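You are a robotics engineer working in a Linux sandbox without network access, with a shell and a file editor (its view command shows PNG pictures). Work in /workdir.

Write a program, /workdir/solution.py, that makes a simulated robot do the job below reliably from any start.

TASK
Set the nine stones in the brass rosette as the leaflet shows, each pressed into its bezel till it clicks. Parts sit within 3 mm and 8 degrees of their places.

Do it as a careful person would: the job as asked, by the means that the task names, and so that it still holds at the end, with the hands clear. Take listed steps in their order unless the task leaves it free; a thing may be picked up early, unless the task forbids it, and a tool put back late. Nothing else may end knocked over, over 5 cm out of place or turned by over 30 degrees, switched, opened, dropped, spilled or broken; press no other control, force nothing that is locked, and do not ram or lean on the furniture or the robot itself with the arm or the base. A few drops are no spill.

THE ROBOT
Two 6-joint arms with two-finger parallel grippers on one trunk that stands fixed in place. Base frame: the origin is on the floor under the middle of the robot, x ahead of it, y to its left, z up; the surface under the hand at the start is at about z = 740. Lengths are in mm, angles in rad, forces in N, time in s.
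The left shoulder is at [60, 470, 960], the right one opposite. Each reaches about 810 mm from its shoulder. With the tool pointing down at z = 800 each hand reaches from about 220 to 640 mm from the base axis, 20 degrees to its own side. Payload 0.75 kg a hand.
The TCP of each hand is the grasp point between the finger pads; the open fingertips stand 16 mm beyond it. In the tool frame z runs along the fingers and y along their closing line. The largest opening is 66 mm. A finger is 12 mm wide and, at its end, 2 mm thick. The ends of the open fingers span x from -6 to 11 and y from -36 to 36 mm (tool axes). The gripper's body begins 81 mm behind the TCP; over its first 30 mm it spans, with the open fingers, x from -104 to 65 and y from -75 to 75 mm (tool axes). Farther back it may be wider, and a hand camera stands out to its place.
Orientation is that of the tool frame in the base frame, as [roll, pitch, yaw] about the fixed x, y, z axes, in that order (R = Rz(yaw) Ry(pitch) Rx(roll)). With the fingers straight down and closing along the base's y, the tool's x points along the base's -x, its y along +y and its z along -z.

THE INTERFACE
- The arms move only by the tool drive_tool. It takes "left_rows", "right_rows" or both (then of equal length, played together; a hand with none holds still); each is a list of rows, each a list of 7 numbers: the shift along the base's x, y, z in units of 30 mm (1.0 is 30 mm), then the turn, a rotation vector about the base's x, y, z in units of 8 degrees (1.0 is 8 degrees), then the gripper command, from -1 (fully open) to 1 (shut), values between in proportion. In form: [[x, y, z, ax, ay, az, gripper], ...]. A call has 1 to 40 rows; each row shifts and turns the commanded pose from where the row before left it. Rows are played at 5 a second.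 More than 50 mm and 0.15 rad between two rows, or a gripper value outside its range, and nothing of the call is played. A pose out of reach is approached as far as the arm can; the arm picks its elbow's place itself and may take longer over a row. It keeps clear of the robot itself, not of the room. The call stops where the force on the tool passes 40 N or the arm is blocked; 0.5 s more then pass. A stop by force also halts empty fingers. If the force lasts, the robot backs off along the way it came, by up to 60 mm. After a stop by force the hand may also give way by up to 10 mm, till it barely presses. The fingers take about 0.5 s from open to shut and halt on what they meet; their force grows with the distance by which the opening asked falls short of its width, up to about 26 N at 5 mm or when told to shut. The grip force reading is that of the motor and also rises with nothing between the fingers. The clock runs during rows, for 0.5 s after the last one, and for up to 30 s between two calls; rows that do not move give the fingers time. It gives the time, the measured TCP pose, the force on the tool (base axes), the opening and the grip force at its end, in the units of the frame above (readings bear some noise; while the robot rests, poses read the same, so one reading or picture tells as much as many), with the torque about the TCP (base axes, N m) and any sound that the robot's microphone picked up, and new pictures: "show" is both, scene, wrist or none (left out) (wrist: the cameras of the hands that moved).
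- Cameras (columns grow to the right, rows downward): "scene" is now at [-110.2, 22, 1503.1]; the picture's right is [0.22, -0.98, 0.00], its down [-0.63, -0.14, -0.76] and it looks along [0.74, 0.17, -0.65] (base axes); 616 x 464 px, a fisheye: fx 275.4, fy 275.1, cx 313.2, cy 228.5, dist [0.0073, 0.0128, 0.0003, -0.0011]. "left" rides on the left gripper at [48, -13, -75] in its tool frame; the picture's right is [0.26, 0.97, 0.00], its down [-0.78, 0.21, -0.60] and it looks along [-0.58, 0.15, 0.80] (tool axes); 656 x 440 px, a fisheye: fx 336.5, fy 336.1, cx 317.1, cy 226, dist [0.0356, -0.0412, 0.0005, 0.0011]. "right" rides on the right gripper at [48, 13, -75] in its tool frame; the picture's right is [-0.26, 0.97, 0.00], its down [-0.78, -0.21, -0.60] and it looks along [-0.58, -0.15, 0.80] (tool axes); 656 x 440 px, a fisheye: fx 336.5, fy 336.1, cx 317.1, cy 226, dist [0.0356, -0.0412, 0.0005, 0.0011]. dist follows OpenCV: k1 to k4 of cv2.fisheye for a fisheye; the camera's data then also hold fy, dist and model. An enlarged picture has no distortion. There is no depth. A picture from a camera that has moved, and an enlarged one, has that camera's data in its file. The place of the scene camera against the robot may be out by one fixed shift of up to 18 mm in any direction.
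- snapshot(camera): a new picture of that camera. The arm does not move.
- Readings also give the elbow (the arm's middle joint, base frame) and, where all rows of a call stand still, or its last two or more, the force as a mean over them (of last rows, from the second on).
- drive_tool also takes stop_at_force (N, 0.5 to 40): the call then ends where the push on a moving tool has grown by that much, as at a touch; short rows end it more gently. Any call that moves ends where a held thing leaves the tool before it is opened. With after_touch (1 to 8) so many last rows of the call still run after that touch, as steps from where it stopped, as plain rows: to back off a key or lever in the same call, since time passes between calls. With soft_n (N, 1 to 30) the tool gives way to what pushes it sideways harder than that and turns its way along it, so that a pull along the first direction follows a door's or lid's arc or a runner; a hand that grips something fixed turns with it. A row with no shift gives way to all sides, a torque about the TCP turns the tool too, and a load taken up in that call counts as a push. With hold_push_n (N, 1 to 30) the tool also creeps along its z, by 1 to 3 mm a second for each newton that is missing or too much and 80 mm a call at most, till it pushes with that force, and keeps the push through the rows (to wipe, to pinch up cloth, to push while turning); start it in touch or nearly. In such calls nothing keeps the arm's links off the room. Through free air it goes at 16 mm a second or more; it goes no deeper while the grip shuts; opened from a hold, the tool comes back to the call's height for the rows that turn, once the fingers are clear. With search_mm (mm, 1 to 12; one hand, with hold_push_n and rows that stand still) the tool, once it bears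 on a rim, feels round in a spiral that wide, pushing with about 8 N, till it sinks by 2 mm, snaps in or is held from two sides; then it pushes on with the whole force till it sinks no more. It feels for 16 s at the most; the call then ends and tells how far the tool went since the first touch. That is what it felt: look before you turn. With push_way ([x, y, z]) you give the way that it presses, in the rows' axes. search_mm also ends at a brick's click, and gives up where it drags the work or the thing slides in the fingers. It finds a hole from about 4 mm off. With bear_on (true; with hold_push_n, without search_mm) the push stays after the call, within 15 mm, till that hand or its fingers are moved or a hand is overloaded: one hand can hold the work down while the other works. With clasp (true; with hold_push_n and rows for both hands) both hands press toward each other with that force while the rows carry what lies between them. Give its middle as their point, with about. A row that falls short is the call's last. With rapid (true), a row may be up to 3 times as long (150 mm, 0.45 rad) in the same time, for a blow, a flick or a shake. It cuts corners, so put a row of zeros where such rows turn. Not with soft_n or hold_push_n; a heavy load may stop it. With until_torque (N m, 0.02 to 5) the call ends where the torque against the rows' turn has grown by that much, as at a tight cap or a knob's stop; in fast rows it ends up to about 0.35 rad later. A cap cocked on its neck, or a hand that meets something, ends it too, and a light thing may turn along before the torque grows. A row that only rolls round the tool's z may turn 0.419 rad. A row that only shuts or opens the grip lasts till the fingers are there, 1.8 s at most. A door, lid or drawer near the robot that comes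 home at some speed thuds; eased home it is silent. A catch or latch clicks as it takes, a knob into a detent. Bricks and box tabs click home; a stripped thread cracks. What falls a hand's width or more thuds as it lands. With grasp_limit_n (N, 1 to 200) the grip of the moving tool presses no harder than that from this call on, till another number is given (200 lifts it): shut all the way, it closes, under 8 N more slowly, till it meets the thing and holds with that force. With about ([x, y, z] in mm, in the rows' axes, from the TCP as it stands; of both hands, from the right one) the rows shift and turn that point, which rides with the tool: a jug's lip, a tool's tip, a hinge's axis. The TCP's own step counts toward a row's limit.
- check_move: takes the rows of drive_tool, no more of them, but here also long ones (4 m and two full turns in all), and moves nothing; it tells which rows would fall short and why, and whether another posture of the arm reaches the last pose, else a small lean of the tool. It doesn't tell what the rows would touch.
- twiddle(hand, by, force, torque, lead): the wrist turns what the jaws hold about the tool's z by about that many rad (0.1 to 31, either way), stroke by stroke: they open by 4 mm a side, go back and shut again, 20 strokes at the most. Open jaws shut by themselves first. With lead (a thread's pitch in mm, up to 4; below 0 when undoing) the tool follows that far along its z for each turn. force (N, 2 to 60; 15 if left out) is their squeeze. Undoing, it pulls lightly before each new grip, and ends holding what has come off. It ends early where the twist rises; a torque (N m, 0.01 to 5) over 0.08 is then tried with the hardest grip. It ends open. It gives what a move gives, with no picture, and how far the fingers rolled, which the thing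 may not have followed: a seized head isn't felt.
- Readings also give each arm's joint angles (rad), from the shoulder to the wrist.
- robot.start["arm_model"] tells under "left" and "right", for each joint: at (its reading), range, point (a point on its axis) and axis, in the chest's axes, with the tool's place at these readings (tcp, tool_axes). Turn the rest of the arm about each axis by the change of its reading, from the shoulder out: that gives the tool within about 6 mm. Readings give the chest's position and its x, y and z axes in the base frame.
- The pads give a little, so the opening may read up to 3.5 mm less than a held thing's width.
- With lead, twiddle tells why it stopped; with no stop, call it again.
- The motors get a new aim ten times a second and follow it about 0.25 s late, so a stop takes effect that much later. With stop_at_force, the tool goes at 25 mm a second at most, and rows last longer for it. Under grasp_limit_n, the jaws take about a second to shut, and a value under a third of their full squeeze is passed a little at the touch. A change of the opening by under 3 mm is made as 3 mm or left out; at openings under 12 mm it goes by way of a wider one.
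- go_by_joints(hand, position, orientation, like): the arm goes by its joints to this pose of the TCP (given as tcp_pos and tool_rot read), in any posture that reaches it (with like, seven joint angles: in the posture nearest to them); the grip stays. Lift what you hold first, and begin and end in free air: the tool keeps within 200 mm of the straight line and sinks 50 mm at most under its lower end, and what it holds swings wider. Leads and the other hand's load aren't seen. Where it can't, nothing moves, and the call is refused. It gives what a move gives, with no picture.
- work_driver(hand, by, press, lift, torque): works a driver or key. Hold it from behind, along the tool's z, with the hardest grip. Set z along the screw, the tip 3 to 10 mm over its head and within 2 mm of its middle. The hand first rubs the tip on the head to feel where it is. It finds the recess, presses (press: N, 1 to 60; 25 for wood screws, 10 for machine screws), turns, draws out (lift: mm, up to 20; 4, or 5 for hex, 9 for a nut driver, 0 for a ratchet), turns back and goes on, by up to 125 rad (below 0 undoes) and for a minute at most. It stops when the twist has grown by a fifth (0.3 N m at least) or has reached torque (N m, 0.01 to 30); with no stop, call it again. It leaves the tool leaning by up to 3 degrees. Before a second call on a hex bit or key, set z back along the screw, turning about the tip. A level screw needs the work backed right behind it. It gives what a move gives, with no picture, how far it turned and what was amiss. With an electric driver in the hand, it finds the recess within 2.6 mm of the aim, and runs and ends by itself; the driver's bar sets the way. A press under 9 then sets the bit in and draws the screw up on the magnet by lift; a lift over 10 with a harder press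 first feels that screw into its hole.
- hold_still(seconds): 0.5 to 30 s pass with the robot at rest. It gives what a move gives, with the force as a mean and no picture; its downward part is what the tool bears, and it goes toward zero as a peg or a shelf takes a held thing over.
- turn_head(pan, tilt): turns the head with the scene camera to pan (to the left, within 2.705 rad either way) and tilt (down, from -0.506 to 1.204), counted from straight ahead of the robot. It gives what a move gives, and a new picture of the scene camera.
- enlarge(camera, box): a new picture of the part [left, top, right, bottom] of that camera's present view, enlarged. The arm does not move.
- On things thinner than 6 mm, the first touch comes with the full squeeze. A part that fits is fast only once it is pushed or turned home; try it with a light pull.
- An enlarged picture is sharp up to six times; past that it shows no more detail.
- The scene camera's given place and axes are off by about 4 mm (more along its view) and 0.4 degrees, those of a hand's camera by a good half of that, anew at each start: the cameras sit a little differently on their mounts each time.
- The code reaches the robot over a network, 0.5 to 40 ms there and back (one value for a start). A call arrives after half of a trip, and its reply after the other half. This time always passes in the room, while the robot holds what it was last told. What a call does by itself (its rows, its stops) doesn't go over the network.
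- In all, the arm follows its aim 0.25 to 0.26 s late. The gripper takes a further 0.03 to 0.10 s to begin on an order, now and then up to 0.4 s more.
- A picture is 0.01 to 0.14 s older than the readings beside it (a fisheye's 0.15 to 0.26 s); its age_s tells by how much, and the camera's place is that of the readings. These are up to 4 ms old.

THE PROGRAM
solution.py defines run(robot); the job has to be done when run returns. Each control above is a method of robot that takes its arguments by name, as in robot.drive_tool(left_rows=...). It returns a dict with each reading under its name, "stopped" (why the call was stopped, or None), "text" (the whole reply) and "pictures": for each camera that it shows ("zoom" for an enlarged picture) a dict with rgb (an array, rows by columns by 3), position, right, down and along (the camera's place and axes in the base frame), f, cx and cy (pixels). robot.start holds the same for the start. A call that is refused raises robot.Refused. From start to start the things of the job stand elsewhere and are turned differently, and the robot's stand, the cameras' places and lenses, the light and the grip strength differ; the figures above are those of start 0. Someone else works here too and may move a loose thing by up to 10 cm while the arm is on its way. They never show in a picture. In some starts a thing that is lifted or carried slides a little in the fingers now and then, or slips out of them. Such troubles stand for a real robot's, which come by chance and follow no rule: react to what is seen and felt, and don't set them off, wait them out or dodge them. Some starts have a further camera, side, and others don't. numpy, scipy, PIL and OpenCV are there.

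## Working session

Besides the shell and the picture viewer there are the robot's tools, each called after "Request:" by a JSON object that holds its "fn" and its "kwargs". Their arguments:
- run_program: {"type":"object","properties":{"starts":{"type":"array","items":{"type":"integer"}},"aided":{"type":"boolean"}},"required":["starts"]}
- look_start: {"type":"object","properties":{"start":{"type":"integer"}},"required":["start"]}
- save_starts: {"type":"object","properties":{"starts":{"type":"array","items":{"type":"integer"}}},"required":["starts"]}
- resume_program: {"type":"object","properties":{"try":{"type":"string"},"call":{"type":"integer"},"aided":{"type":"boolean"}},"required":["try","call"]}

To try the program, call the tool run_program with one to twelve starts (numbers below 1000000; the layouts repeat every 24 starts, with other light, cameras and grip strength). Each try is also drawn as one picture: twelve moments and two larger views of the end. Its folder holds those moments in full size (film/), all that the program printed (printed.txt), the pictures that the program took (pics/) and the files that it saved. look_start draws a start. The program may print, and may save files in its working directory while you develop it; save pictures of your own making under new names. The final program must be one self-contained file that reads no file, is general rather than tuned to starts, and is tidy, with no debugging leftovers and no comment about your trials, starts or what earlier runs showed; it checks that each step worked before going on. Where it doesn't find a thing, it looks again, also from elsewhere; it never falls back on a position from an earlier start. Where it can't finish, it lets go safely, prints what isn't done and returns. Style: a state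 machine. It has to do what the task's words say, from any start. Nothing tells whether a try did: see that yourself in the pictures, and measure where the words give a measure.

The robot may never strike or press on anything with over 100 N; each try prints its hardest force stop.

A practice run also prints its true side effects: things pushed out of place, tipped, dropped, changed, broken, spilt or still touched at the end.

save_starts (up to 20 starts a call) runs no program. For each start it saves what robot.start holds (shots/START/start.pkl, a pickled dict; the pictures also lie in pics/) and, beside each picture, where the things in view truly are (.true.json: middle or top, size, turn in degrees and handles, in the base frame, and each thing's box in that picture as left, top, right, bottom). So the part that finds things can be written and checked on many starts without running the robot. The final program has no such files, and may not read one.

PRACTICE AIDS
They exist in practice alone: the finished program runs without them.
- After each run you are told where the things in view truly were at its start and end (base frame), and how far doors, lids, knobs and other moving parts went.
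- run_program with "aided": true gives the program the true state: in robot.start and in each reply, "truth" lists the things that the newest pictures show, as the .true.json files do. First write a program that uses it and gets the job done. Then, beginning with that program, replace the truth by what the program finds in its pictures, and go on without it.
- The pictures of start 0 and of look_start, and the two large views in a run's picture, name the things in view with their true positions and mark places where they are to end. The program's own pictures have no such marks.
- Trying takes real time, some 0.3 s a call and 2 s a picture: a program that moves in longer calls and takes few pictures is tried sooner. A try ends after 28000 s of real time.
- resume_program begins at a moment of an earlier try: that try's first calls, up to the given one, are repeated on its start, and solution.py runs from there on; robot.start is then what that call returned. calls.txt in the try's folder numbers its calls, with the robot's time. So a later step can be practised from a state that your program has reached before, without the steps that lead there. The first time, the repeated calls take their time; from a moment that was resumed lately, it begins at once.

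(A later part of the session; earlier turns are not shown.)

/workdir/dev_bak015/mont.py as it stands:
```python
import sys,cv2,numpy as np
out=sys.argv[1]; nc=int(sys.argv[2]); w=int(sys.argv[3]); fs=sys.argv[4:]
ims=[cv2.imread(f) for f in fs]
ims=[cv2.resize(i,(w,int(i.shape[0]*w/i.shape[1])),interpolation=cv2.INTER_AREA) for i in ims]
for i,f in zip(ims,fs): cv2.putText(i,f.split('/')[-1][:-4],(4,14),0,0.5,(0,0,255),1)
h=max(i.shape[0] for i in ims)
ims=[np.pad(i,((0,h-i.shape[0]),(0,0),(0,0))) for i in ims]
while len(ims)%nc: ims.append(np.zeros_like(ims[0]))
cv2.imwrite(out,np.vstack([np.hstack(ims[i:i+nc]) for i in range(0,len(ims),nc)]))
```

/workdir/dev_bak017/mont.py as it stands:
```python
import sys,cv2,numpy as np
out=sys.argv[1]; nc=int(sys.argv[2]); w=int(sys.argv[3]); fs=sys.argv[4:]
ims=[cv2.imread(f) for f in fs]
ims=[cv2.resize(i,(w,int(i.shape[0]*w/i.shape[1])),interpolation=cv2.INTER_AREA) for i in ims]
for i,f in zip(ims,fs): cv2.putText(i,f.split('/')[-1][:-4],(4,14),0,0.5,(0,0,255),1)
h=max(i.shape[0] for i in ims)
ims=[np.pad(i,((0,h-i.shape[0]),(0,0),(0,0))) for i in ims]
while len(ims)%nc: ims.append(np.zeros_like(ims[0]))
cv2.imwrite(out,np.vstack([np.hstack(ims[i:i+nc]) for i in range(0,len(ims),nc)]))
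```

```bash
cd /workdir && cat dev/p3.py
```

```text
# ---------------------------------------------------------------- the arms

class Setback(Exception):
    """A step didn't work out; the program lets go, looks again and goes on from what it sees."""


UPPER_ARM, UPPER_BEND, FOREARM, WRIST = np.hypot(59.55, 300), np.arctan2(59.55, 300), 300.0, 199.8
HAND = frame([3.5, 0, 16], np.diag([-1.0, 1.0, -1.0]))  # in the tool's frame
HAND_BODY = np.vstack([with_z(mirrored((108, 75), (-15, 75), (-62, 15)), z) for z in (97, 112, 127)])
HAND_BOX = [150, 10, 490, 350]  # the part of a hand camera's picture that is enlarged
JOINT_LOW = np.array([-3.0, -1.7, 0.4, -1.0, 0.16, -2.9])
JOINT_HIGH = np.array([3.0, 1.22, 2.9, 1.0, 2.1, 2.9])
FRICTION = np.array([1.8, 13, 6, 2, 3.5, 2]) / 1000  # how far a joint's aim leads it, to either side
DROOP = np.array([0, -20, -10, 0, 2, 0]) / 1000
LEVERS = np.array([500, 500, 400, 200, 200, 30])  # mm at the fingertips for each rad
FULL_OPENING = 66.0
CREEP = 0.4     # mm that a row with hold_push_n goes through free air, for each N
SLANT = 0.2     # of the line on which a hand comes in: mm toward the shoulder for each mm down
# Errors of the readings: joint offsets, sag of three joints, shift of the base, offset of the hand.
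ERROR_SPREAD = np.r_[[0.04] * 6, [0.015] * 3, 12, 12, 5, [1.5] * 3, [0.005] * 3]


class Arm:
    """One arm: where its hand truly is, and moves that make up for the friction in its joints."""

    def __init__(self, robot, side):
        self.robot, self.side = robot, side
        self.sense = -1 if side == "left" else 1
        self.shoulder = np.array([60, -470.0 * self.sense, 960])
        self.errors = np.zeros(len(ERROR_SPREAD))
        self.sightings = []
        self.calibrated = False
        self.confirmed = self.errors, self.sightings, self.calibrated
        self.eye = None         # the camera in the hand's frame
        self.opening = FULL_OPENING
        self.droop = DROOP.copy()
        self.heading = np.zeros(6)  # the way each joint went last
        self.parked = False
        self.creeping = False
        self.clicked = False
        self.read(robot.start)
        self.aim = self.joints

    # Kinematics

    def tool_at(self, joints):
        waist = about_z(self.sense * joints[0])
        forearm = waist @ about_y(joints[1] + joints[2])
        axes = forearm @ about_z(self.sense * joints[3]) @ about_y(joints[4]) @ about_z(self.sense * joints[5])
        upper = waist @ about_y(joints[1] + UPPER_BEND)
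        return frame(self.shoulder + UPPER_ARM * upper[:, 2] + FOREARM * forearm[:, 2] + WRIST * axes[:, 2], axes)

    def joints_for_tool(self, tool):
        wrist = tool[:3, 3] - WRIST * tool[:3, 2] - self.shoulder
        bend = np.arccos(np.clip((wrist @ wrist - UPPER_ARM ** 2 - FOREARM ** 2) / (2 * UPPER_ARM * FOREARM), -1, 1))
        upper = (np.arctan2(length(wrist[:2]), wrist[2])
                 - np.arctan2(FOREARM * np.sin(bend), UPPER_ARM + FOREARM * np.cos(bend)))
        waist = np.arctan2(wrist[1], wrist[0])
        rest = (about_z(waist) @ about_y(upper + bend)).T @ tool[:3, :3]
        return np.array([self.sense * waist, upper - UPPER_BEND, bend + UPPER_BEND,
                         self.sense * np.arctan2(rest[1, 2], rest[0, 2]), np.arccos(np.clip(rest[2, 2], -1, 1)),
                         self.sense * np.arctan2(rest[2, 1], -rest[2, 0])])

    @staticmethod
    def misreading(joints, errors):
        pitches = np.cumsum(joints[[1, 2, 4]]) + [UPPER_BEND, 0, 0]
        overhang = np.cumsum((np.sin(pitches) * [UPPER_ARM, FOREARM, WRIST])[::-1])[::-1]
        result = errors[:6].copy()
        result[[1, 2, 4]] += errors[6:9] * (overhang - [500, 250, 0]) / 500
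        return result

    def hand_at(self, joints, errors):
        tool = self.tool_at(joints + self.misreading(joints, errors))
        return frame(errors[9:12]) @ tool @ HAND @ from_vector(errors[12:])

    def joints_for(self, hand):
        """The joint readings at which the hand truly has this pose."""
        true = self.joints_for_tool(frame(-self.errors[9:12]) @ hand @ invert(HAND @ from_vector(self.errors[12:])))
        return true - self.misreading(true - self.errors[:6], self.errors)

    def margin(self, hand):
        """How far the nearest joint stays from its limit at this pose; below 0 if it is out of reach."""
        joints = self.joints_for(hand)
        return min((joints - JOINT_LOW).min(), (JOINT_HIGH - joints).min())

    def reaches(self, hand):
        return self.margin(hand) > -0.06

    def bearing(self, spot):
        way = spot[:2] - self.shoulder[:2]
        return np.arctan2(way[1], way[0])

    def distance(self, spots):
        return length(spots[..., :2] - self.shoulder[:2])

    @property
    def hand(self):
        return self.hand_at(self.joints, self.errors)

    # Seeing and calibrating

    def look(self):
        if self.creeping:   # pictures are older than the readings beside them
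            self.read(self.robot.hold_still(seconds=0.5))
        picture = self.robot.enlarge(camera=self.side, box=HAND_BOX)["pictures"]["zoom"]
        if self.eye is None:
            given = invert(self.tool_at(self.joints) @ HAND) @ camera_of(picture)
            fit = fit_fingers(View(picture, given), self.width)
            dbg('fingers', self.side, fit.share, fit.pose[:3, 3])  #dbg
            if fit.share < 0.5:
                raise Setback("the %s hand's camera doesn't show its fingertips" % self.side)
            self.eye = invert(fit.pose) @ given
        return View(picture, self.hand @ self.eye)

    def learn(self, view, seen, known, spread):
        """Refits the arm's errors to one more sighting of a known frame; returns how that moves what was seen."""
        sighting = (self.joints, self.eye @ invert(view.camera) @ seen, invert(known), np.array(spread))
        apart = [old for old in self.sightings if abs(old[0] - self.joints).max() > 0.08]
        self.sightings = apart[-30:] + [sighting]

        def misfit(scaled):
            errors = scaled * ERROR_SPREAD
            return np.concatenate([scaled] + [to_vector(back @ self.hand_at(joints, errors) @ local) / sigma
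                                              for joints, local, back, sigma in self.sightings])

        before = self.hand
        best = least_squares(misfit, self.errors / ERROR_SPREAD, loss="soft_l1", f_scale=2, max_nfev=12)
        self.errors = best.x * ERROR_SPREAD
        change = self.hand @ invert(before)
        view.camera = change @ view.camera
        dbg('learn', self.side, 'before', to_vector(invert(known) @ seen) * MD, 'after', to_vector(invert(known) @ change @ seen) * MD)  #dbg
        return change

    def confirm(self, valid):
        """Keeps what was learnt since the last survey, or drops it because the rosette wasn't where it was thought."""
        if valid:
            self.confirmed = self.errors, self.sightings, self.calibrated
        self.errors, self.sightings, self.calibrated = self.confirmed

    # Moving

    def read(self, reply):
        side = self.side
        axes = Rotation.from_euler("xyz", reply[side + "_tool_rot"]).as_matrix()
        self.joints = self.joints_for_tool(frame(reply[side + "_tcp_pos"], axes))
        self.width = reply[side + "_width"]
        self.force = np.array(reply.get(side + "_mean force", reply[side + "_contact_force"]))
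        self.clicked |= re.search(r"heard:.*(snap|click)", reply["text"]) is not None

    def play(self, aims, rest=2):
        """Sends the arm through these joint aims, one row each, and lets it come to rest."""
        grip = 1 - 2 * self.opening / FULL_OPENING
        tools = [self.tool_at(aim) for aim in (self.aim, *aims)]
        rows = []
        for start, end in zip(tools, tools[1:]):
            shift = (end[:3, 3] - start[:3, 3]) / 30
            turn = to_vector(end @ invert(start))[3:] / (8 * DEG)
            parts = int(max(length(shift) / 1.6, length(turn) / 1.05)) + 1
            rows += [[*map(float, np.r_[shift, turn] / parts), grip]] * parts
        rows += [[0.0] * 6 + [grip]] * rest
        self.parked = self.creeping = False
        for first in range(0, len(rows), 40):
            reply = self.robot.drive_tool(**{self.side + "_rows": rows[first:first + 40]})
            self.read(reply)
            if reply["stopped"]:
                self.aim = self.joints
                raise Setback("the %s arm was stopped: %s" % (self.side, reply["stopped"]))
        if aims:
            self.aim = aims[-1]
        trace(self)  #dbg

    def way(self, first, goal, step):
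        """Joint readings along a straight, gently begun and ended line from the first ones to the goal."""
        last = self.joints_for(goal)
        start = self.hand_at(first, self.errors)[:3, 3]
        count = int(1.5 * max(length(goal[:3, 3] - start) / step, abs(last - first).max() / 0.12)) + 1
        times = np.arange(1, count + 1) / count
        way = []
        for share in times ** 2 * (3 - 2 * times):
            axes = self.hand_at(first + share * (last - first), self.errors)[:3, :3]
            way.append(self.joints_for(frame(start + share * (goal[:3, 3] - start), axes)))
        return way

    def move(self, goal, step=35, free=True, start=None):
        """Moves the hand to a pose.  In `free` air the miss teaches how far the joints droop.

        A hand that trails its last goal under a load keeps up the pull if that goal is given as `start`.
        """
        if free and not self.reaches(goal):
            raise Setback("a pose is out of the %s arm's reach" % self.side)
        aims, aim = [], self.aim
        reached = self.joints if start is None else self.joints_for(start)
        for joints in self.way(reached, goal, step):
            going = abs(joints - reached) * LEVERS > 0.12
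            self.heading = np.where(going, np.sign(joints - reached), self.heading)
            aim = np.where(going, joints + self.droop + self.heading * FRICTION, aim)
            reached = np.where(going, joints, reached)
            aims.append(aim)
        moved = aim != self.aim
        self.goal = reached  #dbg
        self.play(aims)
        if free:
            self.droop = np.where(moved, self.aim - self.joints - self.heading * FRICTION, self.droop)

    def miss(self, goal):
        return goal[:3, 3] - self.hand[:3, 3]

    def push(self, way, force, rows=1):
        """Lets the hand creep along a way till it bears with this force, or the rows are over."""
        hand, before = self.hand, self.joints
        start, end = (self.tool_at(self.joints_for(frame(hand[:3, 3] + shift, hand[:3, :3]))) for shift in (0, way))
        still = [0.0] * 6 + [1 - 2 * self.opening / FULL_OPENING]
        reply = self.robot.drive_tool(**{self.side + "_rows": [still] * rows}, hold_push_n=float(force),
                                      push_way=(end - start)[:3, 3].tolist())
        self.read(reply)
        self.creeping = True
        self.heading = np.where(abs(self.joints - before) > 0.002, np.sign(self.joints - before), self.heading)
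        self.aim = self.joints + self.droop + self.heading * FRICTION

    def outward(self, pose):
        return about_z(self.bearing(pose[:2, 3]))[:, 0]

    def over(self, goal, height):
        """The pose at this height on the line along which `approach` comes down to the goal."""
        return frame(goal[:3, 3] + height * UP + SLANT * np.clip(height - 1, 0, 20) * self.outward(goal), goal[:3, :3])

    def approach(self, goal, height=0.0):
        """Creeps down to a height over the goal, or till something holds the hand up.

        A joint that turns back throws the fingertips off by some mm.  On a steep line toward
        the shoulder none has to, and creeping is steadier than plain rows are.
        """
        outward = self.outward(goal)
        across = np.cross(UP, outward)
        held_up = 0.0
        while -self.miss(goal)[2] > height + 0.4:
            above = -self.miss(goal)[2]
            drop = min(above - height, np.clip(above / 3, 1.5, 3.5))
            miss = self.miss(self.over(goal, above - drop))
            way = (np.clip(0.9 * miss @ outward, -0.55 * drop, 0) * outward
                   + np.clip(0.9 * miss @ across, -drop, drop) * across - drop * UP)
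            self.push(way, max(length(way) / CREEP, 1.5))
            dbg('   creep %.1f' % -self.miss(goal)[2], 'way', np.array([way @ outward, way @ across, way[2]]), 'off', -np.array([self.miss(goal) @ outward, self.miss(goal) @ across]), 'F', self.force)  #dbg
            held_up = held_up + max(drop, 1.5) if above + self.miss(goal)[2] < 0.3 * drop else 0.0
            if held_up > 4 and (self.force[2] > 5 or drop < 1) or held_up > 20:
                break

    def slacken(self):
        """Stops pulling at what the fingers hold."""
        self.play([self.joints + self.droop + self.heading * FRICTION])

    def set_opening(self, opening):
        self.opening = float(np.clip(opening, 0, FULL_OPENING))
        self.play([], rest=4)

    def rise(self, height):
        """Goes up till the fingertips are this high over the table, drawing in if the arm is too short."""
        goal = raised(self.hand, TABLE + height - self.hand[2, 3])
        while self.joints_for(goal)[2] < JOINT_LOW[2]:
            goal[:3, 3] -= 3 * self.outward(goal)
        if self.miss(goal)[2] > 10:
            self.move(goal, step=20, free=False)

    def park(self):
        """Takes the hand out of the scene camera's way; going by joints also makes its aim known exactly."""
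        if self.parked:
            return
        tool = frame([300, -450 * self.sense, 1000], HAND[:3, :3])
        self.rise(110)
        self.aim = self.joints_for_tool(tool)
        reply = self.robot.go_by_joints(hand=self.side, position=tool[:3, 3].tolist(), orientation=[np.pi, 0.0, np.pi],
                                        like=np.insert(self.aim, 2, 0).tolist())
        self.read(reply)
        self.droop = DROOP.copy()
        self.parked = True
```

```bash
cd /workdir && ls runs/023_start12 && sed -n 590,640p runs/023_start12/calls.txt | cut -c1-260; cat runs/023_start12/printed.txt
```

```text
calls.txt
film
film.png
pics
printed.txt
solution.py
590 642.7 s enlarge
591 644.5 s drive_tool
592 644.5 s enlarge
593 645.4 s drive_tool
594 646.1 s drive_tool
595 646.8 s drive_tool
596 647.5 s drive_tool
597 648.2 s drive_tool
598 648.9 s drive_tool
599 649.7 s drive_tool
600 650.4 s drive_tool
601 651.1 s drive_tool
602 652.6 s drive_tool
603 654.1 s drive_tool
604 656.2 s drive_tool
605 657.4 s drive_tool
606 658.1 s drive_tool
607 658.8 s drive_tool
608 659.5 s drive_tool
609 660.3 s drive_tool
610 661.0 s drive_tool
611 661.7 s drive_tool
612 663.2 s drive_tool
613 664.9 s drive_tool
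614 666.9 s drive_tool
615 669.0 s go_by_joints
616 669.0 s enlarge
617 669.2 s enlarge
618 669.6 s enlarge
619 674.4 s drive_tool
620 674.4 s enlarge
621 676.1 s drive_tool
622 676.1 s enlarge
623 677.8 s drive_tool
624 679.1 s drive_tool
625 681.0 s drive_tool
626 682.4 s go_by_joints
627 682.4 s enlarge
628 682.7 s enlarge
629 688.0 s drive_tool
630 688.0 s enlarge
631 689.7 s drive_tool
632 689.8 s enlarge
633 691.4 s drive_tool
634 692.7 s drive_tool
635 694.7 s drive_tool
636 696.2 s go_by_joints
637 696.2 s enlarge
638 696.4 s enlarge
639 700.0 s drive_tool
640 700.0 s enlarge
Setback: the lapis oval has slid in the fingers
Setback: the lapis oval hasn't clicked
Setback: the lapis oval isn't where it was
Setback: the lapis oval isn't where it was
Setback: the lapis oval hasn't clicked
Setback: the lapis oval isn't where it was
Setback: the lapis oval doesn't lie in its bezel
Setback: the lapis oval hasn't clicked
Setback: the lapis oval isn't where it was
Setback: the lapis oval doesn't lie as it seemed to
Setback: the lapis oval doesn't lie in its bezel
Setback: the lapis oval hasn't clicked
Setback: the lapis oval hasn't clicked
Not set: lapis oval, rose quartz marquise, carnelian square, amethyst trapeze, citrine triangle.
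The rosette lies 1 mm from where it lay at first.
```

```bash
cd /workdir && ls runs/023_start12/pics | grep png | sed -n 95,140p | tr '\n' ' '; echo; sed -n 500,592p runs/023_start12/calls.txt | awk '{printf "%s:%s:%s  ", $1,$2,$4}'; echo; cat dev/mont.py
```

```text
135_zoom.png 142_zoom.png 145_zoom.png 147_zoom.png 158_zoom.png 177_zoom.png 178_zoom.png 181_zoom.png 183_zoom.png 193_zoom.png 196_zoom.png 198_zoom.png 206_zoom.png 219_zoom.png 239_zoom.png 241_zoom.png 243_zoom.png 254_zoom.png 270_zoom.png 271_zoom.png 274_zoom.png 276_zoom.png 285_zoom.png 287_zoom.png 289_zoom.png 299_zoom.png 313_zoom.png 326_zoom.png 347_zoom.png 350_zoom.png 352_zoom.png 362_zoom.png 378_zoom.png 379_zoom.png 383_zoom.png 385_zoom.png 395_zoom.png 397_zoom.png 401_zoom.png 409_zoom.png 421_zoom.png 441_zoom.png 443_zoom.png 445_zoom.png 456_zoom.png 472_zoom.png 
500:547.2:drive_tool  501:547.9:drive_tool  502:548.7:drive_tool  503:549.4:drive_tool  504:550.1:drive_tool  505:551.6:drive_tool  506:551.6:enlarge  507:553.3:drive_tool  508:553.3:enlarge  509:554.5:drive_tool  510:555.6:drive_tool  511:556.3:drive_tool  512:557.0:drive_tool  513:557.7:drive_tool  514:558.5:drive_tool  515:559.2:drive_tool  516:559.9:drive_tool  517:560.6:drive_tool  518:562.1:drive_tool  519:563.8:drive_tool  520:565.8:drive_tool  521:568.3:go_by_joints  522:568.3:enlarge  523:568.5:enlarge  524:572.9:drive_tool  525:572.9:enlarge  526:574.6:drive_tool  527:574.7:enlarge  528:575.5:drive_tool  529:576.2:drive_tool  530:577.0:drive_tool  531:577.7:drive_tool  532:578.4:drive_tool  533:579.1:drive_tool  534:579.8:drive_tool  535:580.5:drive_tool  536:581.3:drive_tool  537:582.8:drive_tool  538:582.8:enlarge  539:584.4:drive_tool  540:584.5:enlarge  541:587.0:drive_tool  542:587.0:enlarge  543:588.4:drive_tool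  544:589.5:drive_tool  545:590.3:drive_tool  546:591.0:drive_tool  547:591.7:drive_tool  548:592.4:drive_tool  549:593.4:hold_still  550:593.5:enlarge  551:594.3:drive_tool  552:595.0:drive_tool  553:595.7:drive_tool  554:596.4:drive_tool  555:597.1:drive_tool  556:597.9:drive_tool  557:598.6:drive_tool  558:599.3:drive_tool  559:600.8:drive_tool  560:602.3:drive_tool  561:602.3:enlarge  562:604.0:drive_tool  563:605.1:drive_tool  564:605.8:drive_tool  565:606.5:drive_tool  566:607.2:drive_tool  567:608.0:drive_tool  568:608.7:drive_tool  569:609.4:drive_tool  570:610.1:drive_tool  571:610.8:drive_tool  572:611.5:drive_tool  573:612.2:drive_tool  574:614.0:drive_tool  575:615.7:drive_tool  576:617.4:drive_tool  577:618.5:drive_tool  578:620.4:drive_tool  579:622.2:drive_tool  580:623.9:drive_tool  581:625.5:drive_tool  582:627.2:drive_tool  583:628.8:go_by_joints  584:628.8:enlarge  585:628.9:enlarge  586:633.3:drive_tool  587:633.3:enlarge  588:635.4:go_by_joints  589:642.7:drive_tool  590:642.7:enlarge  591:644.5:drive_tool  592:644.5:enlarge  
import sys,cv2,glob,numpy as np
d=glob.glob('runs/%s*'%sys.argv[1])[0]; ims=[]
for c in sys.argv[2:]:
    im=cv2.resize(cv2.imread('%s/pics/%03d_zoom.png'%(d,int(c))),(380,380),interpolation=cv2.INTER_AREA); cv2.putText(im,c,(5,25),0,.8,(255,255,255),2); ims.append(im)
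while len(ims)%4: ims.append(ims[0]*0)
cv2.imwrite('pics/show.png',np.vstack([np.hstack(ims[i:i+4]) for i in range(0,len(ims),4)]))
```

```bash
cd /workdir && cat dev/p1.py
```

```text
"""Sets the nine stones of the wall charm into its brass rosette, in the leaflet's order.

The rosette lies too far out for a hand to come straight down on every bezel.  So one arm slides
it closer, sets the stones and slides it back; the other arm passes over the stones on its side.
Things are located by fitting their edges to the pictures, and the same fits calibrate the arms.

Lengths are in mm, angles in rad, forces in N.  A frame is a 4 x 4 matrix.  The world is the base
frame as the scene camera sees it, with the table top at TABLE.
"""
import re
from dataclasses import dataclass
from enum import Enum, auto
from functools import cached_property
from itertools import cycle

import cv2
import numpy as np
from scipy.optimize import least_squares
from scipy.spatial.transform import Rotation

DEG = np.pi / 180
TABLE = 740.0
UP = np.array([0.0, 0.0, 1.0])


# ---------------------------------------------------------------- geometry

def frame(position=(0, 0, 0), axes=np.eye(3)):
    result = np.eye(4)
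    result[:3, :3], result[:3, 3] = axes, position
    return result


def invert(pose):
    return frame(-pose[:3, :3].T @ pose[:3, 3], pose[:3, :3].T)


def apply(pose, points):
    return np.asarray(points, float) @ pose[:3, :3].T + pose[:3, 3]


def from_vector(vector):
    """The frame with this shift and rotation vector."""
    return frame(vector[:3], Rotation.from_rotvec(vector[3:]).as_matrix())


def to_vector(pose):
    return np.r_[pose[:3, 3], Rotation.from_matrix(pose[:3, :3]).as_rotvec()]


def about_z(angle):
    c, s = np.cos(angle), np.sin(angle)
    return np.array([[c, -s, 0], [s, c, 0], [0, 0, 1]])


def about_y(angle):
    c, s = np.cos(angle), np.sin(angle)
    return np.array([[c, 0, s], [0, 1, 0], [-s, 0, c]])


def turned(angle):
    return frame(axes=about_z(angle))


def on_table(spot, yaw=0.0):
    return frame([spot[0], spot[1], TABLE], about_z(yaw))


def raised(pose, height):
    return frame(pose[:3, 3] + height * UP, pose[:3, :3])


def yaw_of(pose):
    return np.arctan2(pose[1, 0] - pose[0, 1], pose[0, 0] + pose[1, 1])


def tilt_of(pose):
    return np.arccos(np.clip(pose[2, 2], -1, 1))


def wrap(angle, period=2 * np.pi):
    return (angle + period / 2) % period - period / 2


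def length(vectors):
    return np.linalg.norm(vectors, axis=-1)


def with_z(points, z):
    points = np.asarray(points, float)
    return np.concatenate([points, np.broadcast_to(z, points.shape[:-1])[..., None]], -1)


def off_segment(points, start, end):
    """Distances of points from the stretch between start and end."""
    way = end - start
    share = np.clip((points - start) @ way / max(way @ way, 1e-9), 0, 1)
    return length(points - start - share[..., None] * way)


def ellipse(a, b, corners, phase=0.0):
    angles = np.arange(corners) * 2 * np.pi / corners + phase
    return np.c_[a * np.cos(angles), b * np.sin(angles)]


def mirrored(*half):
    half = np.array(half, float)
    return np.r_[half, (half * [1, -1])[::-1][half[::-1, 1] != 0]]


def side_normals(polygon):
    sides = np.roll(polygon, -1, 0) - polygon
    return sides[:, ::-1] * [1, -1] / np.maximum(length(sides), 1e-9)[:, None]


def grown(polygon, margin):
    after = side_normals(polygon)
    before = np.roll(after, 1, 0)
    return polygon + margin * (after + before) / (1 + np.sum(after * before, 1))[:, None]


def divide(polygon, step):
    """Evenly spread places on a polygon: the side of each, and its share of that side."""
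    sides = length(np.roll(polygon, -1, 0) - polygon)
    ends = np.cumsum(sides)
    along = np.arange(step / 2, ends[-1], step)
    side = np.searchsorted(ends, along)
    return side, (1 - (ends[side] - along) / sides[side])[:, None]


def between(corners, side, share):
    return corners[side] * (1 - share) + np.roll(corners, -1, 0)[side] * share


# ---------------------------------------------------------------- the parts

GIRDLE, CROWN = 12.0, 17.0      # a stone's straight wall ends at GIRDLE, its top at CROWN
TOP_SHARE = 0.61                # size of a cut stone's flat top against its outline
PLATE_TOP, RIM_TOP = 4.6, 10.0  # heights of the rosette's plate and of its bezels
SEAT_FLOOR = 5.3                # of a stone that has clicked in
SEAT_RING, LOBE = 66.0, 32.0
ROSETTE_RADIUS = SEAT_RING + LOBE
LEAFLET_WIDTH = 420.0
GRIP_HEIGHT = 6.0               # of the fingertips over a stone's bottom


@dataclass
class Grip:
    place: np.ndarray   # of the hand in the frame of the thing held
    width: float
    risk: float         # how readily the thing turns or slides out of it


def pinches(outline, height):
    """For each closing direction, the best place for the fingertips on an upright prism."""
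    rim = between(outline, *divide(outline, 0.1))

    def span(angle, across):
        local = rim @ about_z(angle)[:2, :2]
        touched = local[abs(local[:, 0] - across) < 4.5, 1]
        return touched.min(), touched.max()

    def pinch(angle, across):
        low, high = span(angle, across)
        width = high - low
        sliding = max(width - np.ptp(span(angle, across + step)) for step in (-2, 0, 2)) / 4
        turning = max(width - np.ptp(span(angle + step, across)) for step in (-0.1, 0, 0.1)) / (0.1 * width)
        place = turned(angle) @ frame([across, (low + high) / 2, height])
        return Grip(place, width, sliding + turning + 0.01 * abs(across) + 0.002 * width)

    return [min((pinch(angle, across) for across in range(-4, 5)), key=lambda grip: grip.risk)
            for angle in np.arange(0, 360, 5) * DEG]


@dataclass(eq=False)
class Stone:
    """A stone's make.  Its frame lies in its bottom face, x pointing away from the rosette's middle."""
    name: str
    outline: np.ndarray
    domed: bool
    symmetry: int       # number of turns in which it fits its bezel
    bearing: float      # of its bezel from the rosette's loop, in degrees; None in the middle
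    hue: float          # in degrees; None for black
    chroma: float

    @cached_property
    def seat(self):
        if self.bearing is None:
            return frame([0, 0, SEAT_FLOOR])
        return turned(self.bearing * DEG) @ frame([SEAT_RING, 0, SEAT_FLOOR])

    @cached_property
    def corners(self):
        rings = [(1, 0), (1, GIRDLE)]
        if self.domed:
            rings += [(np.cos(a), GIRDLE + (CROWN - GIRDLE) * np.sin(a)) for a in np.array([22, 45, 68, 85]) * DEG]
        else:
            rings += [(TOP_SHARE, CROWN)]
        return np.vstack([with_z(self.outline * scale, z) for scale, z in rings])

    @cached_property
    def radius(self):
        return length(self.outline).max()

    @cached_property
    def grips(self):
        return pinches(self.outline, GRIP_HEIGHT)

    def overhang(self, offset):
        """How far the bottom's edge stands out over its seated outline, at this offset from the seat."""
        moves = apply(offset, with_z(self.outline, 0))[:, :2] - self.outline
        normals = side_normals(self.outline)
        return max(np.sum(moves * normals, 1).max(), np.sum(moves * np.roll(normals, 1, 0), 1).max())


STONES = (  # in the leaflet's order
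    Stone("glass eye", ellipse(18.6, 18.6, 48), True, 48, None, -99, 0.62),
    Stone("jade oblong", mirrored((8, 12.85), (6.83, 15), (-6.83, 15), (-8, 12.85)),
          False, 2, 180, 170, 0.46),
    Stone("turquoise drop", mirrored((18.15, 1.27), (0.99, 10.39), (-3.55, 10.98), (-8.18, 9.62), (-11.63, 6.61),
                                     (-13.58, 2.31)), True, 1, 0, -150, 0.7),
    Stone("onyx hexagon", ellipse(13.53, 13.53, 6, 30 * DEG), False, 6, 90, None, 0),
    Stone("lapis oval", ellipse(15, 10, 16), True, 2, 270, -106, 0.67),
    Stone("rose quartz marquise", mirrored((17.6, 0), (11.8, 5), (5.9, 8.1), (0, 9.1), (-5.9, 8.1), (-11.8, 5),
                                           (-17.6, 0)), True, 2, 135, 16, 0.25),
    Stone("carnelian square", mirrored((11, 9), (9, 11), (-9, 11), (-11, 9)), False, 4, 315, 39, 0.9),
    Stone("amethyst trapeze", mirrored((9.06, 12.99), (7.64, 14.64), (-9.73, 8.55), (-11.1, 7.01)),
          False, 1, 45, -54, 0.45),
    Stone("citrine triangle", mirrored((14.46, 2.66), (-4.94, 13.88), (-9.5, 11.24)),
          False, 3, 225, 83, 0.64),
)
EYE = STONES[0]


def plate_outline():
    half = np.pi / 8
    notch = SEAT_RING * np.cos(half) + np.sqrt(LOBE ** 2 - (SEAT_RING * np.sin(half)) ** 2)
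    span = np.arctan2(notch * np.sin(half), notch * np.cos(half) - SEAT_RING)
    angles = np.linspace(-span, span, 13)[:-1]
    lobe = np.c_[SEAT_RING + LOBE * np.cos(angles), LOBE * np.sin(angles)]
    return np.vstack([lobe @ about_z(2 * half * k)[:2, :2].T for k in range(8)])


PLATE = plate_outline()


def rosette_edges():
    """Places where brass meets something else, in the rosette's frame (x toward its loop).

    Each has the corners of its cross-section, its outward normal, the side that the brass is on,
    and the index of the stone that hides it when set (or -1).
    """
    sections, normals, sides, owners = [], [], [], []

    def add(polygon, step, section, outward, brass, owner):
        side, share = divide(polygon, step)
        points, normal = between(polygon, side, share), side_normals(polygon)[side]
        keep = (points[:, 0] < 90) | (abs(points[:, 1]) > 13)
        points, normal = points[keep], normal[keep]
        sections.append(np.stack([with_z(points + normal * out, z) for out, z in section], 1))
        normals.append(with_z(normal * outward, 0))
        sides.append(np.full(len(points), brass))
        owners.append(np.full(len(points), owner))

    rim = [(-0.98, RIM_TOP - 1.9), (-0.38, RIM_TOP), (0.83, RIM_TOP), (1.09, RIM_TOP - 1.13)]
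    for index, stone in enumerate(STONES):
        inner = ellipse(19.03, 19.03, 16) if stone is EYE else stone.outline
        line = apply(stone.seat, with_z(grown(inner, 1.7), 0))[:, :2]
        add(line, 2.0, rim, 1, 1, -1)
        add(line, 2.0, rim, -1, 1, index)
    add(PLATE, 3.0, [(0, PLATE_TOP), (0, 0.8)] * 2, 1, -1, -1)
    return [np.concatenate(part) for part in (sections, normals, sides, owners)]


EDGE_SECTIONS, EDGE_NORMALS, EDGE_BRASS, EDGE_OWNERS = rosette_edges()


def finger(opening, side, height=16):
    """The end of a finger in the hand's frame: origin between the fingertips, y across them, z to the wrist."""
    return np.array([[x, side * (opening / 2 + y), z] for z in (0, height)
                     for x in (-5 - 0.19 * z, 5 + 0.35 * z) for y in (0.09 * z - 0.1, 1.55 + 0.46 * z)])
```

```bash
cd /workdir && cat dev/p2.py
```

```text
# ---------------------------------------------------------------- vision

CHROMA_AXES = np.array([[1, -1, 0], [1, 1, -2]]) / np.sqrt([[2], [6]])
AREA_X, AREA_Y = np.arange(190, 780.0, 2), np.arange(-520, 520.0, 2)    # of the table, where things are sought
AREA = with_z(np.stack(np.meshgrid(AREA_X, AREA_Y), -1), TABLE)

# How far a thing may be from where it is expected, along and about its axes.
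FAR = (20, 20, 20, 0.05, 0.05, 0.1)
NEAR = (5, 5, 2, 0.002, 0.002, 0.01)
CLOSE = (2, 2, 2, 0.001, 0.001, 0.003)
FLAT = (20, 20, 0.1, 1e-4, 1e-4, 0.1)
STANDING = (20, 20, 1, 0.002, 0.002, 1)
ASKEW = (20, 20, 1, 0.2, 0.2, 1)
GRIPPED = (3, 3, 0.03, 0.001, 0.001, 0.3)


def ramp(values, low, high):
    return np.clip((values - low) / (high - low), 0, 1).astype(np.float32)


def sample(image, pixels, outside=0):
    pixels = pixels.astype(np.float32)
    return cv2.remap(image, pixels[..., 0], pixels[..., 1], cv2.INTER_LINEAR,
                     borderMode=cv2.BORDER_CONSTANT, borderValue=outside)


def blur(image, sigma):
    return cv2.GaussianBlur(image, (0, 0), sigma)


def camera_of(picture):
    axes = np.array([picture["right"], picture["down"], picture["along"]]).T
    return frame(picture["position"], Rotation.from_matrix(axes).as_matrix())


class View:
    """An enlarged picture, with the place of its camera in the world."""

    def __init__(self, picture, camera):
        self.camera = camera
        self.focal = picture["f"]
        self.middle = np.array([picture["cx"], picture["cy"]])
        self.raw = blur(picture["rgb"].astype(np.float32), 0.7)
        some = self.raw[::4, ::4].reshape(-1, 3)
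        grey = some[(length(np.log(some + 10) @ CHROMA_AXES.T) < 0.35) & (some.min(1) > 55) & (some.max(1) < 235)]
        white = np.median(grey, 0) if len(grey) > 300 else np.full(3, 128.0)
        self.rgb = self.raw * (white.mean() / white).astype(np.float32)
        logs = np.log(self.rgb + 10)
        self.chroma = logs @ CHROMA_AXES.T.astype(np.float32)
        self.light = logs.mean(2) - np.float32(np.log(white.mean() + 10))

    @cached_property
    def brass(self):
        red, green, blue = self.rgb.transpose(2, 0, 1)
        yellow = (np.minimum(red, 1.3 * green) - blue) / (red + 12)
        return np.maximum(ramp(yellow, 0, 0.5), ramp(self.raw[..., :2].min(2), 225, 250))

    @cached_property
    def black(self):
        """Where the gripper is in the way."""
        dark = ((self.light < -0.6) & (self.brass < 0.4)).astype(np.uint8)
        return cv2.dilate(cv2.morphologyEx(dark, cv2.MORPH_OPEN, np.ones((9, 9))), np.ones((7, 7)))

    @cached_property
    def ridges(self):
        """Sharp edges, as vectors at twice the angle of their normals."""
        across, down = (cv2.Sobel(self.raw, cv2.CV_32F, *order) / 8 for order in ((1, 0), (0, 1)))
        doubled = np.stack([np.sum(across ** 2 - down ** 2, 2), np.sum(2 * across * down, 2)], -1)
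        size = length(doubled) + 1e-6
        contrast = np.sqrt(size) / (length(self.raw) + 30)
        return doubled * (ramp(contrast - blur(contrast, 3), 0.002, 0.015) / size)[..., None]

    def likeness(self, stone):
        """How much each pixel has the stone's colour, from 0 to 1."""
        strength = length(self.chroma)
        if stone.hue is None:
            return ramp(self.light, -0.45, -0.85) * ramp(strength, 0.35, 0.2)
        hue = np.arctan2(self.chroma[..., 1], self.chroma[..., 0])
        return (ramp(abs(wrap(hue - stone.hue * DEG)), 36 * DEG, 18 * DEG)
                * ramp(strength, 0.25 * stone.chroma, 0.55 * stone.chroma)
                * ramp(strength, 3.0 * stone.chroma, 2.2 * stone.chroma))

    def pixels(self, pose, points):
        local = apply(invert(self.camera) @ pose, points)
        return self.middle + self.focal * local[..., :2] / np.maximum(local[..., 2:], 5)

    def ray(self, pixel):
        return self.camera[:3, :3] @ np.r_[(pixel - self.middle) / self.focal, 1]

    def scale(self, pose):
        """Pixels to the mm at this frame."""
        return self.focal / max((invert(self.camera) @ pose)[2, 3], 20)

    def lowered(self, stone, drop):
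        """A stone's pose moved down along the line of sight, on which a picture tells its place least well."""
        sight = apply(stone, 8 * UP) - self.camera[:3, 3]
        return frame(stone[:3, 3] - sight * drop / sight[2], stone[:3, :3])

    def cover(self, solids, margin):
        """Mask of what these convex solids, given as (frame, corners), hide."""
        mask = np.zeros(self.light.shape, np.uint8)
        for pose, corners in solids:
            hull = cv2.convexHull(np.int32(self.pixels(pose, corners)))
            cv2.fillConvexPoly(mask, hull, 1)
            cv2.polylines(mask, [hull], True, 1, int(2 * margin * self.scale(pose)) + 1)
        return mask

    def map(self, image, pose, xs, ys, z):
        """The image as it lies on a plane of this frame; rows go with y, columns with x."""
        return sample(image, self.pixels(pose, with_z(np.stack(np.meshgrid(xs, ys), -1), z)))


@dataclass
class Fit:
    pose: np.ndarray
    share: float    # of the model's visible edges that the picture bears out
    count: int      # of those edges


def best_offsets(response, offsets):
    """Place and height of the peak in each row."""
    at = np.clip(response.argmax(1), 1, len(offsets) - 2)
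    before, peak, after = (response[np.arange(len(at)), at + k] for k in (-1, 0, 1))
    fine = np.clip(0.5 * (before - after) / np.minimum(before - 2 * peak + after, -1e-6), -1, 1)
    return offsets[at] + (offsets[1] - offsets[0]) * fine, peak


def search_lines(pixels, normals, reach):
    offsets = np.linspace(-reach, reach, 2 * int(min(2 * reach, 20)) + 1)
    return offsets, pixels[:, None] + normals[:, None] * offsets[:, None]


def fit_edges(view, pose, measure, reaches, prior, spread):
    """Moves a pose till the edges that `measure` finds within each reach (in pixels) lie on the model's.

    `spread` tells how far the result may be expected from `prior`, along and about that frame's axes.
    """
    stiffness = 1 / np.asarray(spread, float) ** 2
    for reach in reaches:
        points, normals, offsets, weights, visible = measure(pose, reach)
        goals = np.sum(view.pixels(pose, points) * normals, 1) + offsets
        tolerance = max(0.7, reach / 4)
        for loosen in (3, 1.5, 1, 1):
            to_camera = invert(view.camera) @ pose
            local = apply(to_camera, points)
            errors = np.sum(view.pixels(pose, points) * normals, 1) - goals
            pull = np.c_[normals, -np.sum(normals * local[:, :2], 1) / local[:, 2]] @ to_camera[:3, :3]
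            pull *= view.focal / np.maximum(local[:, 2:], 5)
            slopes = np.c_[pull, np.cross(points, pull)]
            trust = weights * visible / (1 + (errors / tolerance / loosen) ** 2) ** 2 / tolerance ** 2
            normal_matrix = slopes.T @ (slopes * trust[:, None]) + np.diag(stiffness)
            gradient = slopes.T @ (trust * errors) + stiffness * to_vector(invert(prior) @ pose)
            pose = pose @ from_vector(-np.linalg.solve(normal_matrix, gradient))
    count = int(np.sum(visible & (weights > 0.2) & (abs(errors) < 1.2)))
    return Fit(pose, count / max(visible.sum(), 1), count)


def outline_kernel(polygon, size, inner, outer):
    """Correlation kernel that answers to this polygon's boundary."""
    mask = np.zeros((size, size), np.uint8)
    cv2.fillPoly(mask, [np.int32((polygon + (size - 1) / 2) * 16)], 255, cv2.LINE_AA, 4)
    mask = mask.astype(np.float32) / 255
    return blur(mask, inner) - blur(mask, outer)


def best_match(image, kernel):
    """Height and place, from the image's middle, of the highest correlation."""
    scores = cv2.matchTemplate(image, kernel, cv2.TM_CCORR)
    _, peak, _, place = cv2.minMaxLoc(scores)
    return peak, np.array(place) - (np.array(scores.shape[::-1]) - 1) / 2


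def search_rosette(view, guess, shift, turn, heights=(0,)):
    """The rosette's rough pose by its scalloped outline, within `shift` and `turn` of the guess."""
    contrast = (2 * view.brass - 1) * (1 - view.black)
    grid = np.arange(-110 - shift, 110 + shift + 1.0, 2)
    maps = [view.map(contrast, guess, grid, grid, PLATE_TOP + height) for height in heights]
    found = []
    for angle in np.linspace(-turn, turn, 2 * int(turn / (2 * DEG)) + 1):
        kernel = outline_kernel(PLATE @ about_z(angle)[:2, :2].T / 2, 111, 0.7, 3.5)
        for image, height in zip(maps, heights):
            peak, place = best_match(image, kernel)
            found.append((peak, guess @ frame([*2 * place, height], about_z(angle))))
    return max(found, key=lambda match: match[0])[1]


def fit_rosette(view, guess, spread, reach, filled=(), solids=()):
    """Fits the rosette's rims and outline.  `filled` bezels hold their stones; `solids` may hide parts."""
    wanted = ~np.isin(EDGE_OWNERS, [STONES.index(stone) for stone in filled])
    sections, outward, brass_side = EDGE_SECTIONS[wanted], EDGE_NORMALS[wanted], EDGE_BRASS[wanted]
    middles = sections.mean(1)

    def measure(pose, reach):
        hidden = view.black | view.cover([*solids, *((pose @ stone.seat, stone.corners) for stone in filled)], 0.4)
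        here = view.pixels(pose, middles)
        tangents = view.pixels(pose, middles + 0.1 * np.cross(UP, outward)) - here
        normals = tangents[:, ::-1] * [-1, 1] / np.maximum(length(tangents), 1e-9)[:, None]
        normals *= np.sign(np.sum((view.pixels(pose, middles + outward) - here) * normals, 1))[:, None]
        outermost = np.einsum("nkj,nj->nk", view.pixels(pose, sections), normals).argmax(1)
        points = sections[np.arange(len(sections)), outermost]
        pixels = view.pixels(pose, points)
        offsets, lines = search_lines(pixels, normals, reach)
        step = normals[:, None] * max(1, reach / 8)
        response = (sample(view.brass, lines + step) - sample(view.brass, lines - step)) * brass_side[:, None]
        found, strength = best_offsets(response * (sample(hidden, lines, 1) == 0), offsets)
        return points, normals, found, ramp(strength, 0.12, 0.45), sample(hidden, pixels[None], 1)[0] == 0

    reaches = [max(reach * view.scale(guess) * 0.65 ** k, 2.5) for k in range(7)]
    return fit_edges(view, guess, measure, reaches, guess, spread)


def silhouette(view, pose, corners):
    """Points on the outline of a convex solid, with their outward normals in the picture."""
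    pixels = view.pixels(pose, corners)
    hull = cv2.convexHull(pixels.astype(np.float32), returnPoints=False)[:, 0]
    side, share = divide(pixels[hull], max(1.5, 0.5 * view.scale(pose)))
    return between(corners[hull], side, share), side_normals(pixels[hull])[side]


def colour_steps(view, pose, points, normals, reach):
    """Offset and strength of the sharpest change of colour across each point."""
    offsets, lines = search_lines(view.pixels(pose, points), normals, reach)
    step = normals[:, None] * max(1, reach / 8)
    outer, inner = sample(view.raw, lines + step), sample(view.raw, lines - step)
    response = length(outer - inner) / (length(outer + inner) + 60)
    found, strength = best_offsets(response * np.exp(-0.5 * (offsets / reach) ** 2), offsets)
    return found, ramp(strength, 0.01, 0.07)


def within(view, pixels):
    return np.all((pixels > 4) & (pixels < np.array(view.light.shape[::-1]) - 5), 1)


def stone_edges(view, stone, pose):
    """A stone's outline and, if it is a cut one, the creases round its girdle and its top."""
    points, normals = silhouette(view, pose, stone.corners)
    if stone.domed:
        return points, normals
    side, share = divide(stone.outline, 0.8)
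    flat, facing = between(stone.outline, side, share), side_normals(stone.outline)[side]
    girdle, top = with_z(flat, GIRDLE), with_z(flat * TOP_SHARE, CROWN)
    facets = with_z(facing * (CROWN - GIRDLE), (1 - TOP_SHARE) * np.sum(flat * facing, 1))
    toward = (invert(pose) @ view.camera)[:3, 3] - girdle
    shown = np.r_[np.sum(toward[:, :2] * facing, 1) > 0.2 * length(toward),
                  np.sum(toward * facets, 1) > 0.2 * length(toward) * length(facets)]
    creases, along = np.r_[girdle, top][shown], with_z(np.r_[facing, facing][shown][:, ::-1] * [-1, 1], 0)
    tangents = view.pixels(pose, creases + 0.1 * along) - view.pixels(pose, creases)
    return np.r_[points, creases], np.r_[normals, tangents[:, ::-1] * [-1, 1] / length(tangents)[:, None]]


def fit_stone(view, stone, guess, spread, reach):
    """Fits a stone's edges, starting within `reach` mm of them."""
    def measure(pose, reach):
        points, normals = stone_edges(view, stone, pose)
        visible = within(view, view.pixels(pose, points))
        return (points, normals, *colour_steps(view, pose, points, normals, reach), visible)

    reaches = [max(reach * view.scale(guess) * 0.7 ** k, 2.5) for k in range(6)]
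    return fit_edges(view, guess, measure, reaches, guess, spread)


def stone_kernel(view, stone, pose, middle, cell, half):
    """Correlation kernel for a stone's colour and for the ridges of its edges."""
    hull = cv2.convexHull(np.float32(view.pixels(pose, stone.corners)))[:, 0]
    points, normals = stone_edges(view, stone, pose)
    places = np.clip(np.rint((view.pixels(pose, points) - middle) / cell).astype(int) + half, 0, 2 * half)
    ridges = np.zeros((2 * half + 1, 2 * half + 1, 2), np.float32)
    ridges[places[:, 1], places[:, 0]] = np.c_[normals[:, 0] ** 2 - normals[:, 1] ** 2, 2 * normals.prod(1)]
    return np.dstack([outline_kernel((hull - middle) / cell, 2 * half + 1, 0.8, 3.0), 2.5 * blur(ridges, 1.0)])


def search_stone(view, stone, guess, shift, spread, turn=np.pi):
    """Finds a stone within `shift` mm and `turn` of the guess."""
    grain = 0.7
    cell = grain * view.scale(guess)
    likeness = view.likeness(stone)
    layers = blur(np.dstack([likeness, view.ridges * np.float32(cell / 3)]), 0.5 * cell)
    middle = view.pixels(guess, 8 * UP)
    half = int((stone.radius + 14) / grain)
    grid = np.arange(-half - int(shift / grain), half + int(shift / grain) + 1) * cell
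    patch = sample(layers, middle + np.stack(np.meshgrid(grid, grid), -1))
    turn = min(turn, np.pi / stone.symmetry)
    angles = np.linspace(-turn, turn, 2 * int(turn / (5 * DEG)) + 1) if turn > 5 * DEG else np.zeros(1)
    matches = [best_match(patch, stone_kernel(view, stone, guess @ turned(angle), middle, cell, half))
               for angle in angles]
    peaks = np.array([peak for peak, _ in matches])
    eye = apply(invert(guess), view.camera[:3, 3])
    fits = []
    for _ in range(3):
        best = peaks.argmax()
        if peaks[best] <= 0:
            break
        peaks[abs(wrap(angles - angles[best], 2 * np.pi / stone.symmetry)) < 17 * DEG] = 0
        ray = guess[:3, :3].T @ view.ray(middle + matches[best][1] * cell)
        spot = (eye + ray * (8 - eye[2]) / ray[2])[:2]
        fit = fit_stone(view, stone, guess @ frame([*spot, 0], about_z(angles[best])), spread, 2.0)
        inside = view.cover([(fit.pose, stone.corners)], 0) > 0
        if inside.any() and likeness[inside].mean() > 0.25:
            fits.append(fit)
    return max(fits, key=lambda fit: fit.share, default=Fit(guess, 0.0, 0))


def fit_fingers(view, opening):
    """Fits the ends of both fingers in a view whose camera is placed in the hand's frame."""
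    def measure(pose, reach):
        points, normals = (np.concatenate(part) for part in
                           zip(*(silhouette(view, pose, finger(opening, side)) for side in (-1, 1))))
        pixels = view.pixels(pose, points)
        offsets, lines = search_lines(pixels, normals, reach)
        step = normals[:, None] * max(1, reach / 8)
        found, strength = best_offsets(sample(view.light, lines + step) - sample(view.light, lines - step), offsets)
        return points, normals, found, ramp(strength, 0.05, 0.25), within(view, pixels) & (points[:, 2] < 15.5)

    return fit_edges(view, np.eye(4), measure, (40, 30, 20, 12, 7, 4, 3, 3), np.eye(4), (3, 3, 3, 1e-4, 1e-4, 1e-4))


def find_leaflet(view, behind):
    """The frame at the middle of the leaflet's foot, a long step from table to paper; x points behind it."""
    xs, ys = np.arange(-100, 200.0, 3), np.arange(-420, 420.0, 6)
    found = []
    for angle in np.arange(-30, 31, 2) * DEG:
        origin = on_table(behind, angle)
        light = view.map(view.light, origin, xs, ys, 0)
        step = np.clip(np.roll(light, -2, 1) - np.roll(light, 2, 1), -0.2, 0.2)
        step = cv2.blur(step, (1, int(LEAFLET_WIDTH / 6)))[:, 3:-3] - 2e-4 * xs[3:-3]
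        row, column = np.unravel_index(step.argmax(), step.shape)
        found.append((step[row, column], origin @ frame([xs[3 + column], ys[row], 0])))
    return max(found, key=lambda match: match[0])[1]


def find_blobs(view, stone, allowed):
    """Spots in the allowed part of AREA that have this stone's colour and size, the likeliest first."""
    cell = AREA_X[1] - AREA_X[0]
    likeness = view.map(blur(view.likeness(stone), 0.7), on_table((0, 0)), AREA_X, AREA_Y, 9) * allowed
    size = np.sqrt(cv2.contourArea(np.float32(stone.outline)) / np.pi) / cell
    score = blur(likeness, 0.7 * size) - 2 * cv2.blur(likeness, (int(7 * size) | 1,) * 2)
    spots = []
    while len(spots) < 3 and score.max() > 0.1:
        row, column = np.unravel_index(score.argmax(), score.shape)
        spots.append(AREA[row, column, :2])
        cv2.circle(score, (int(column), int(row)), int(28 / cell), 0, -1)
    return spots
```

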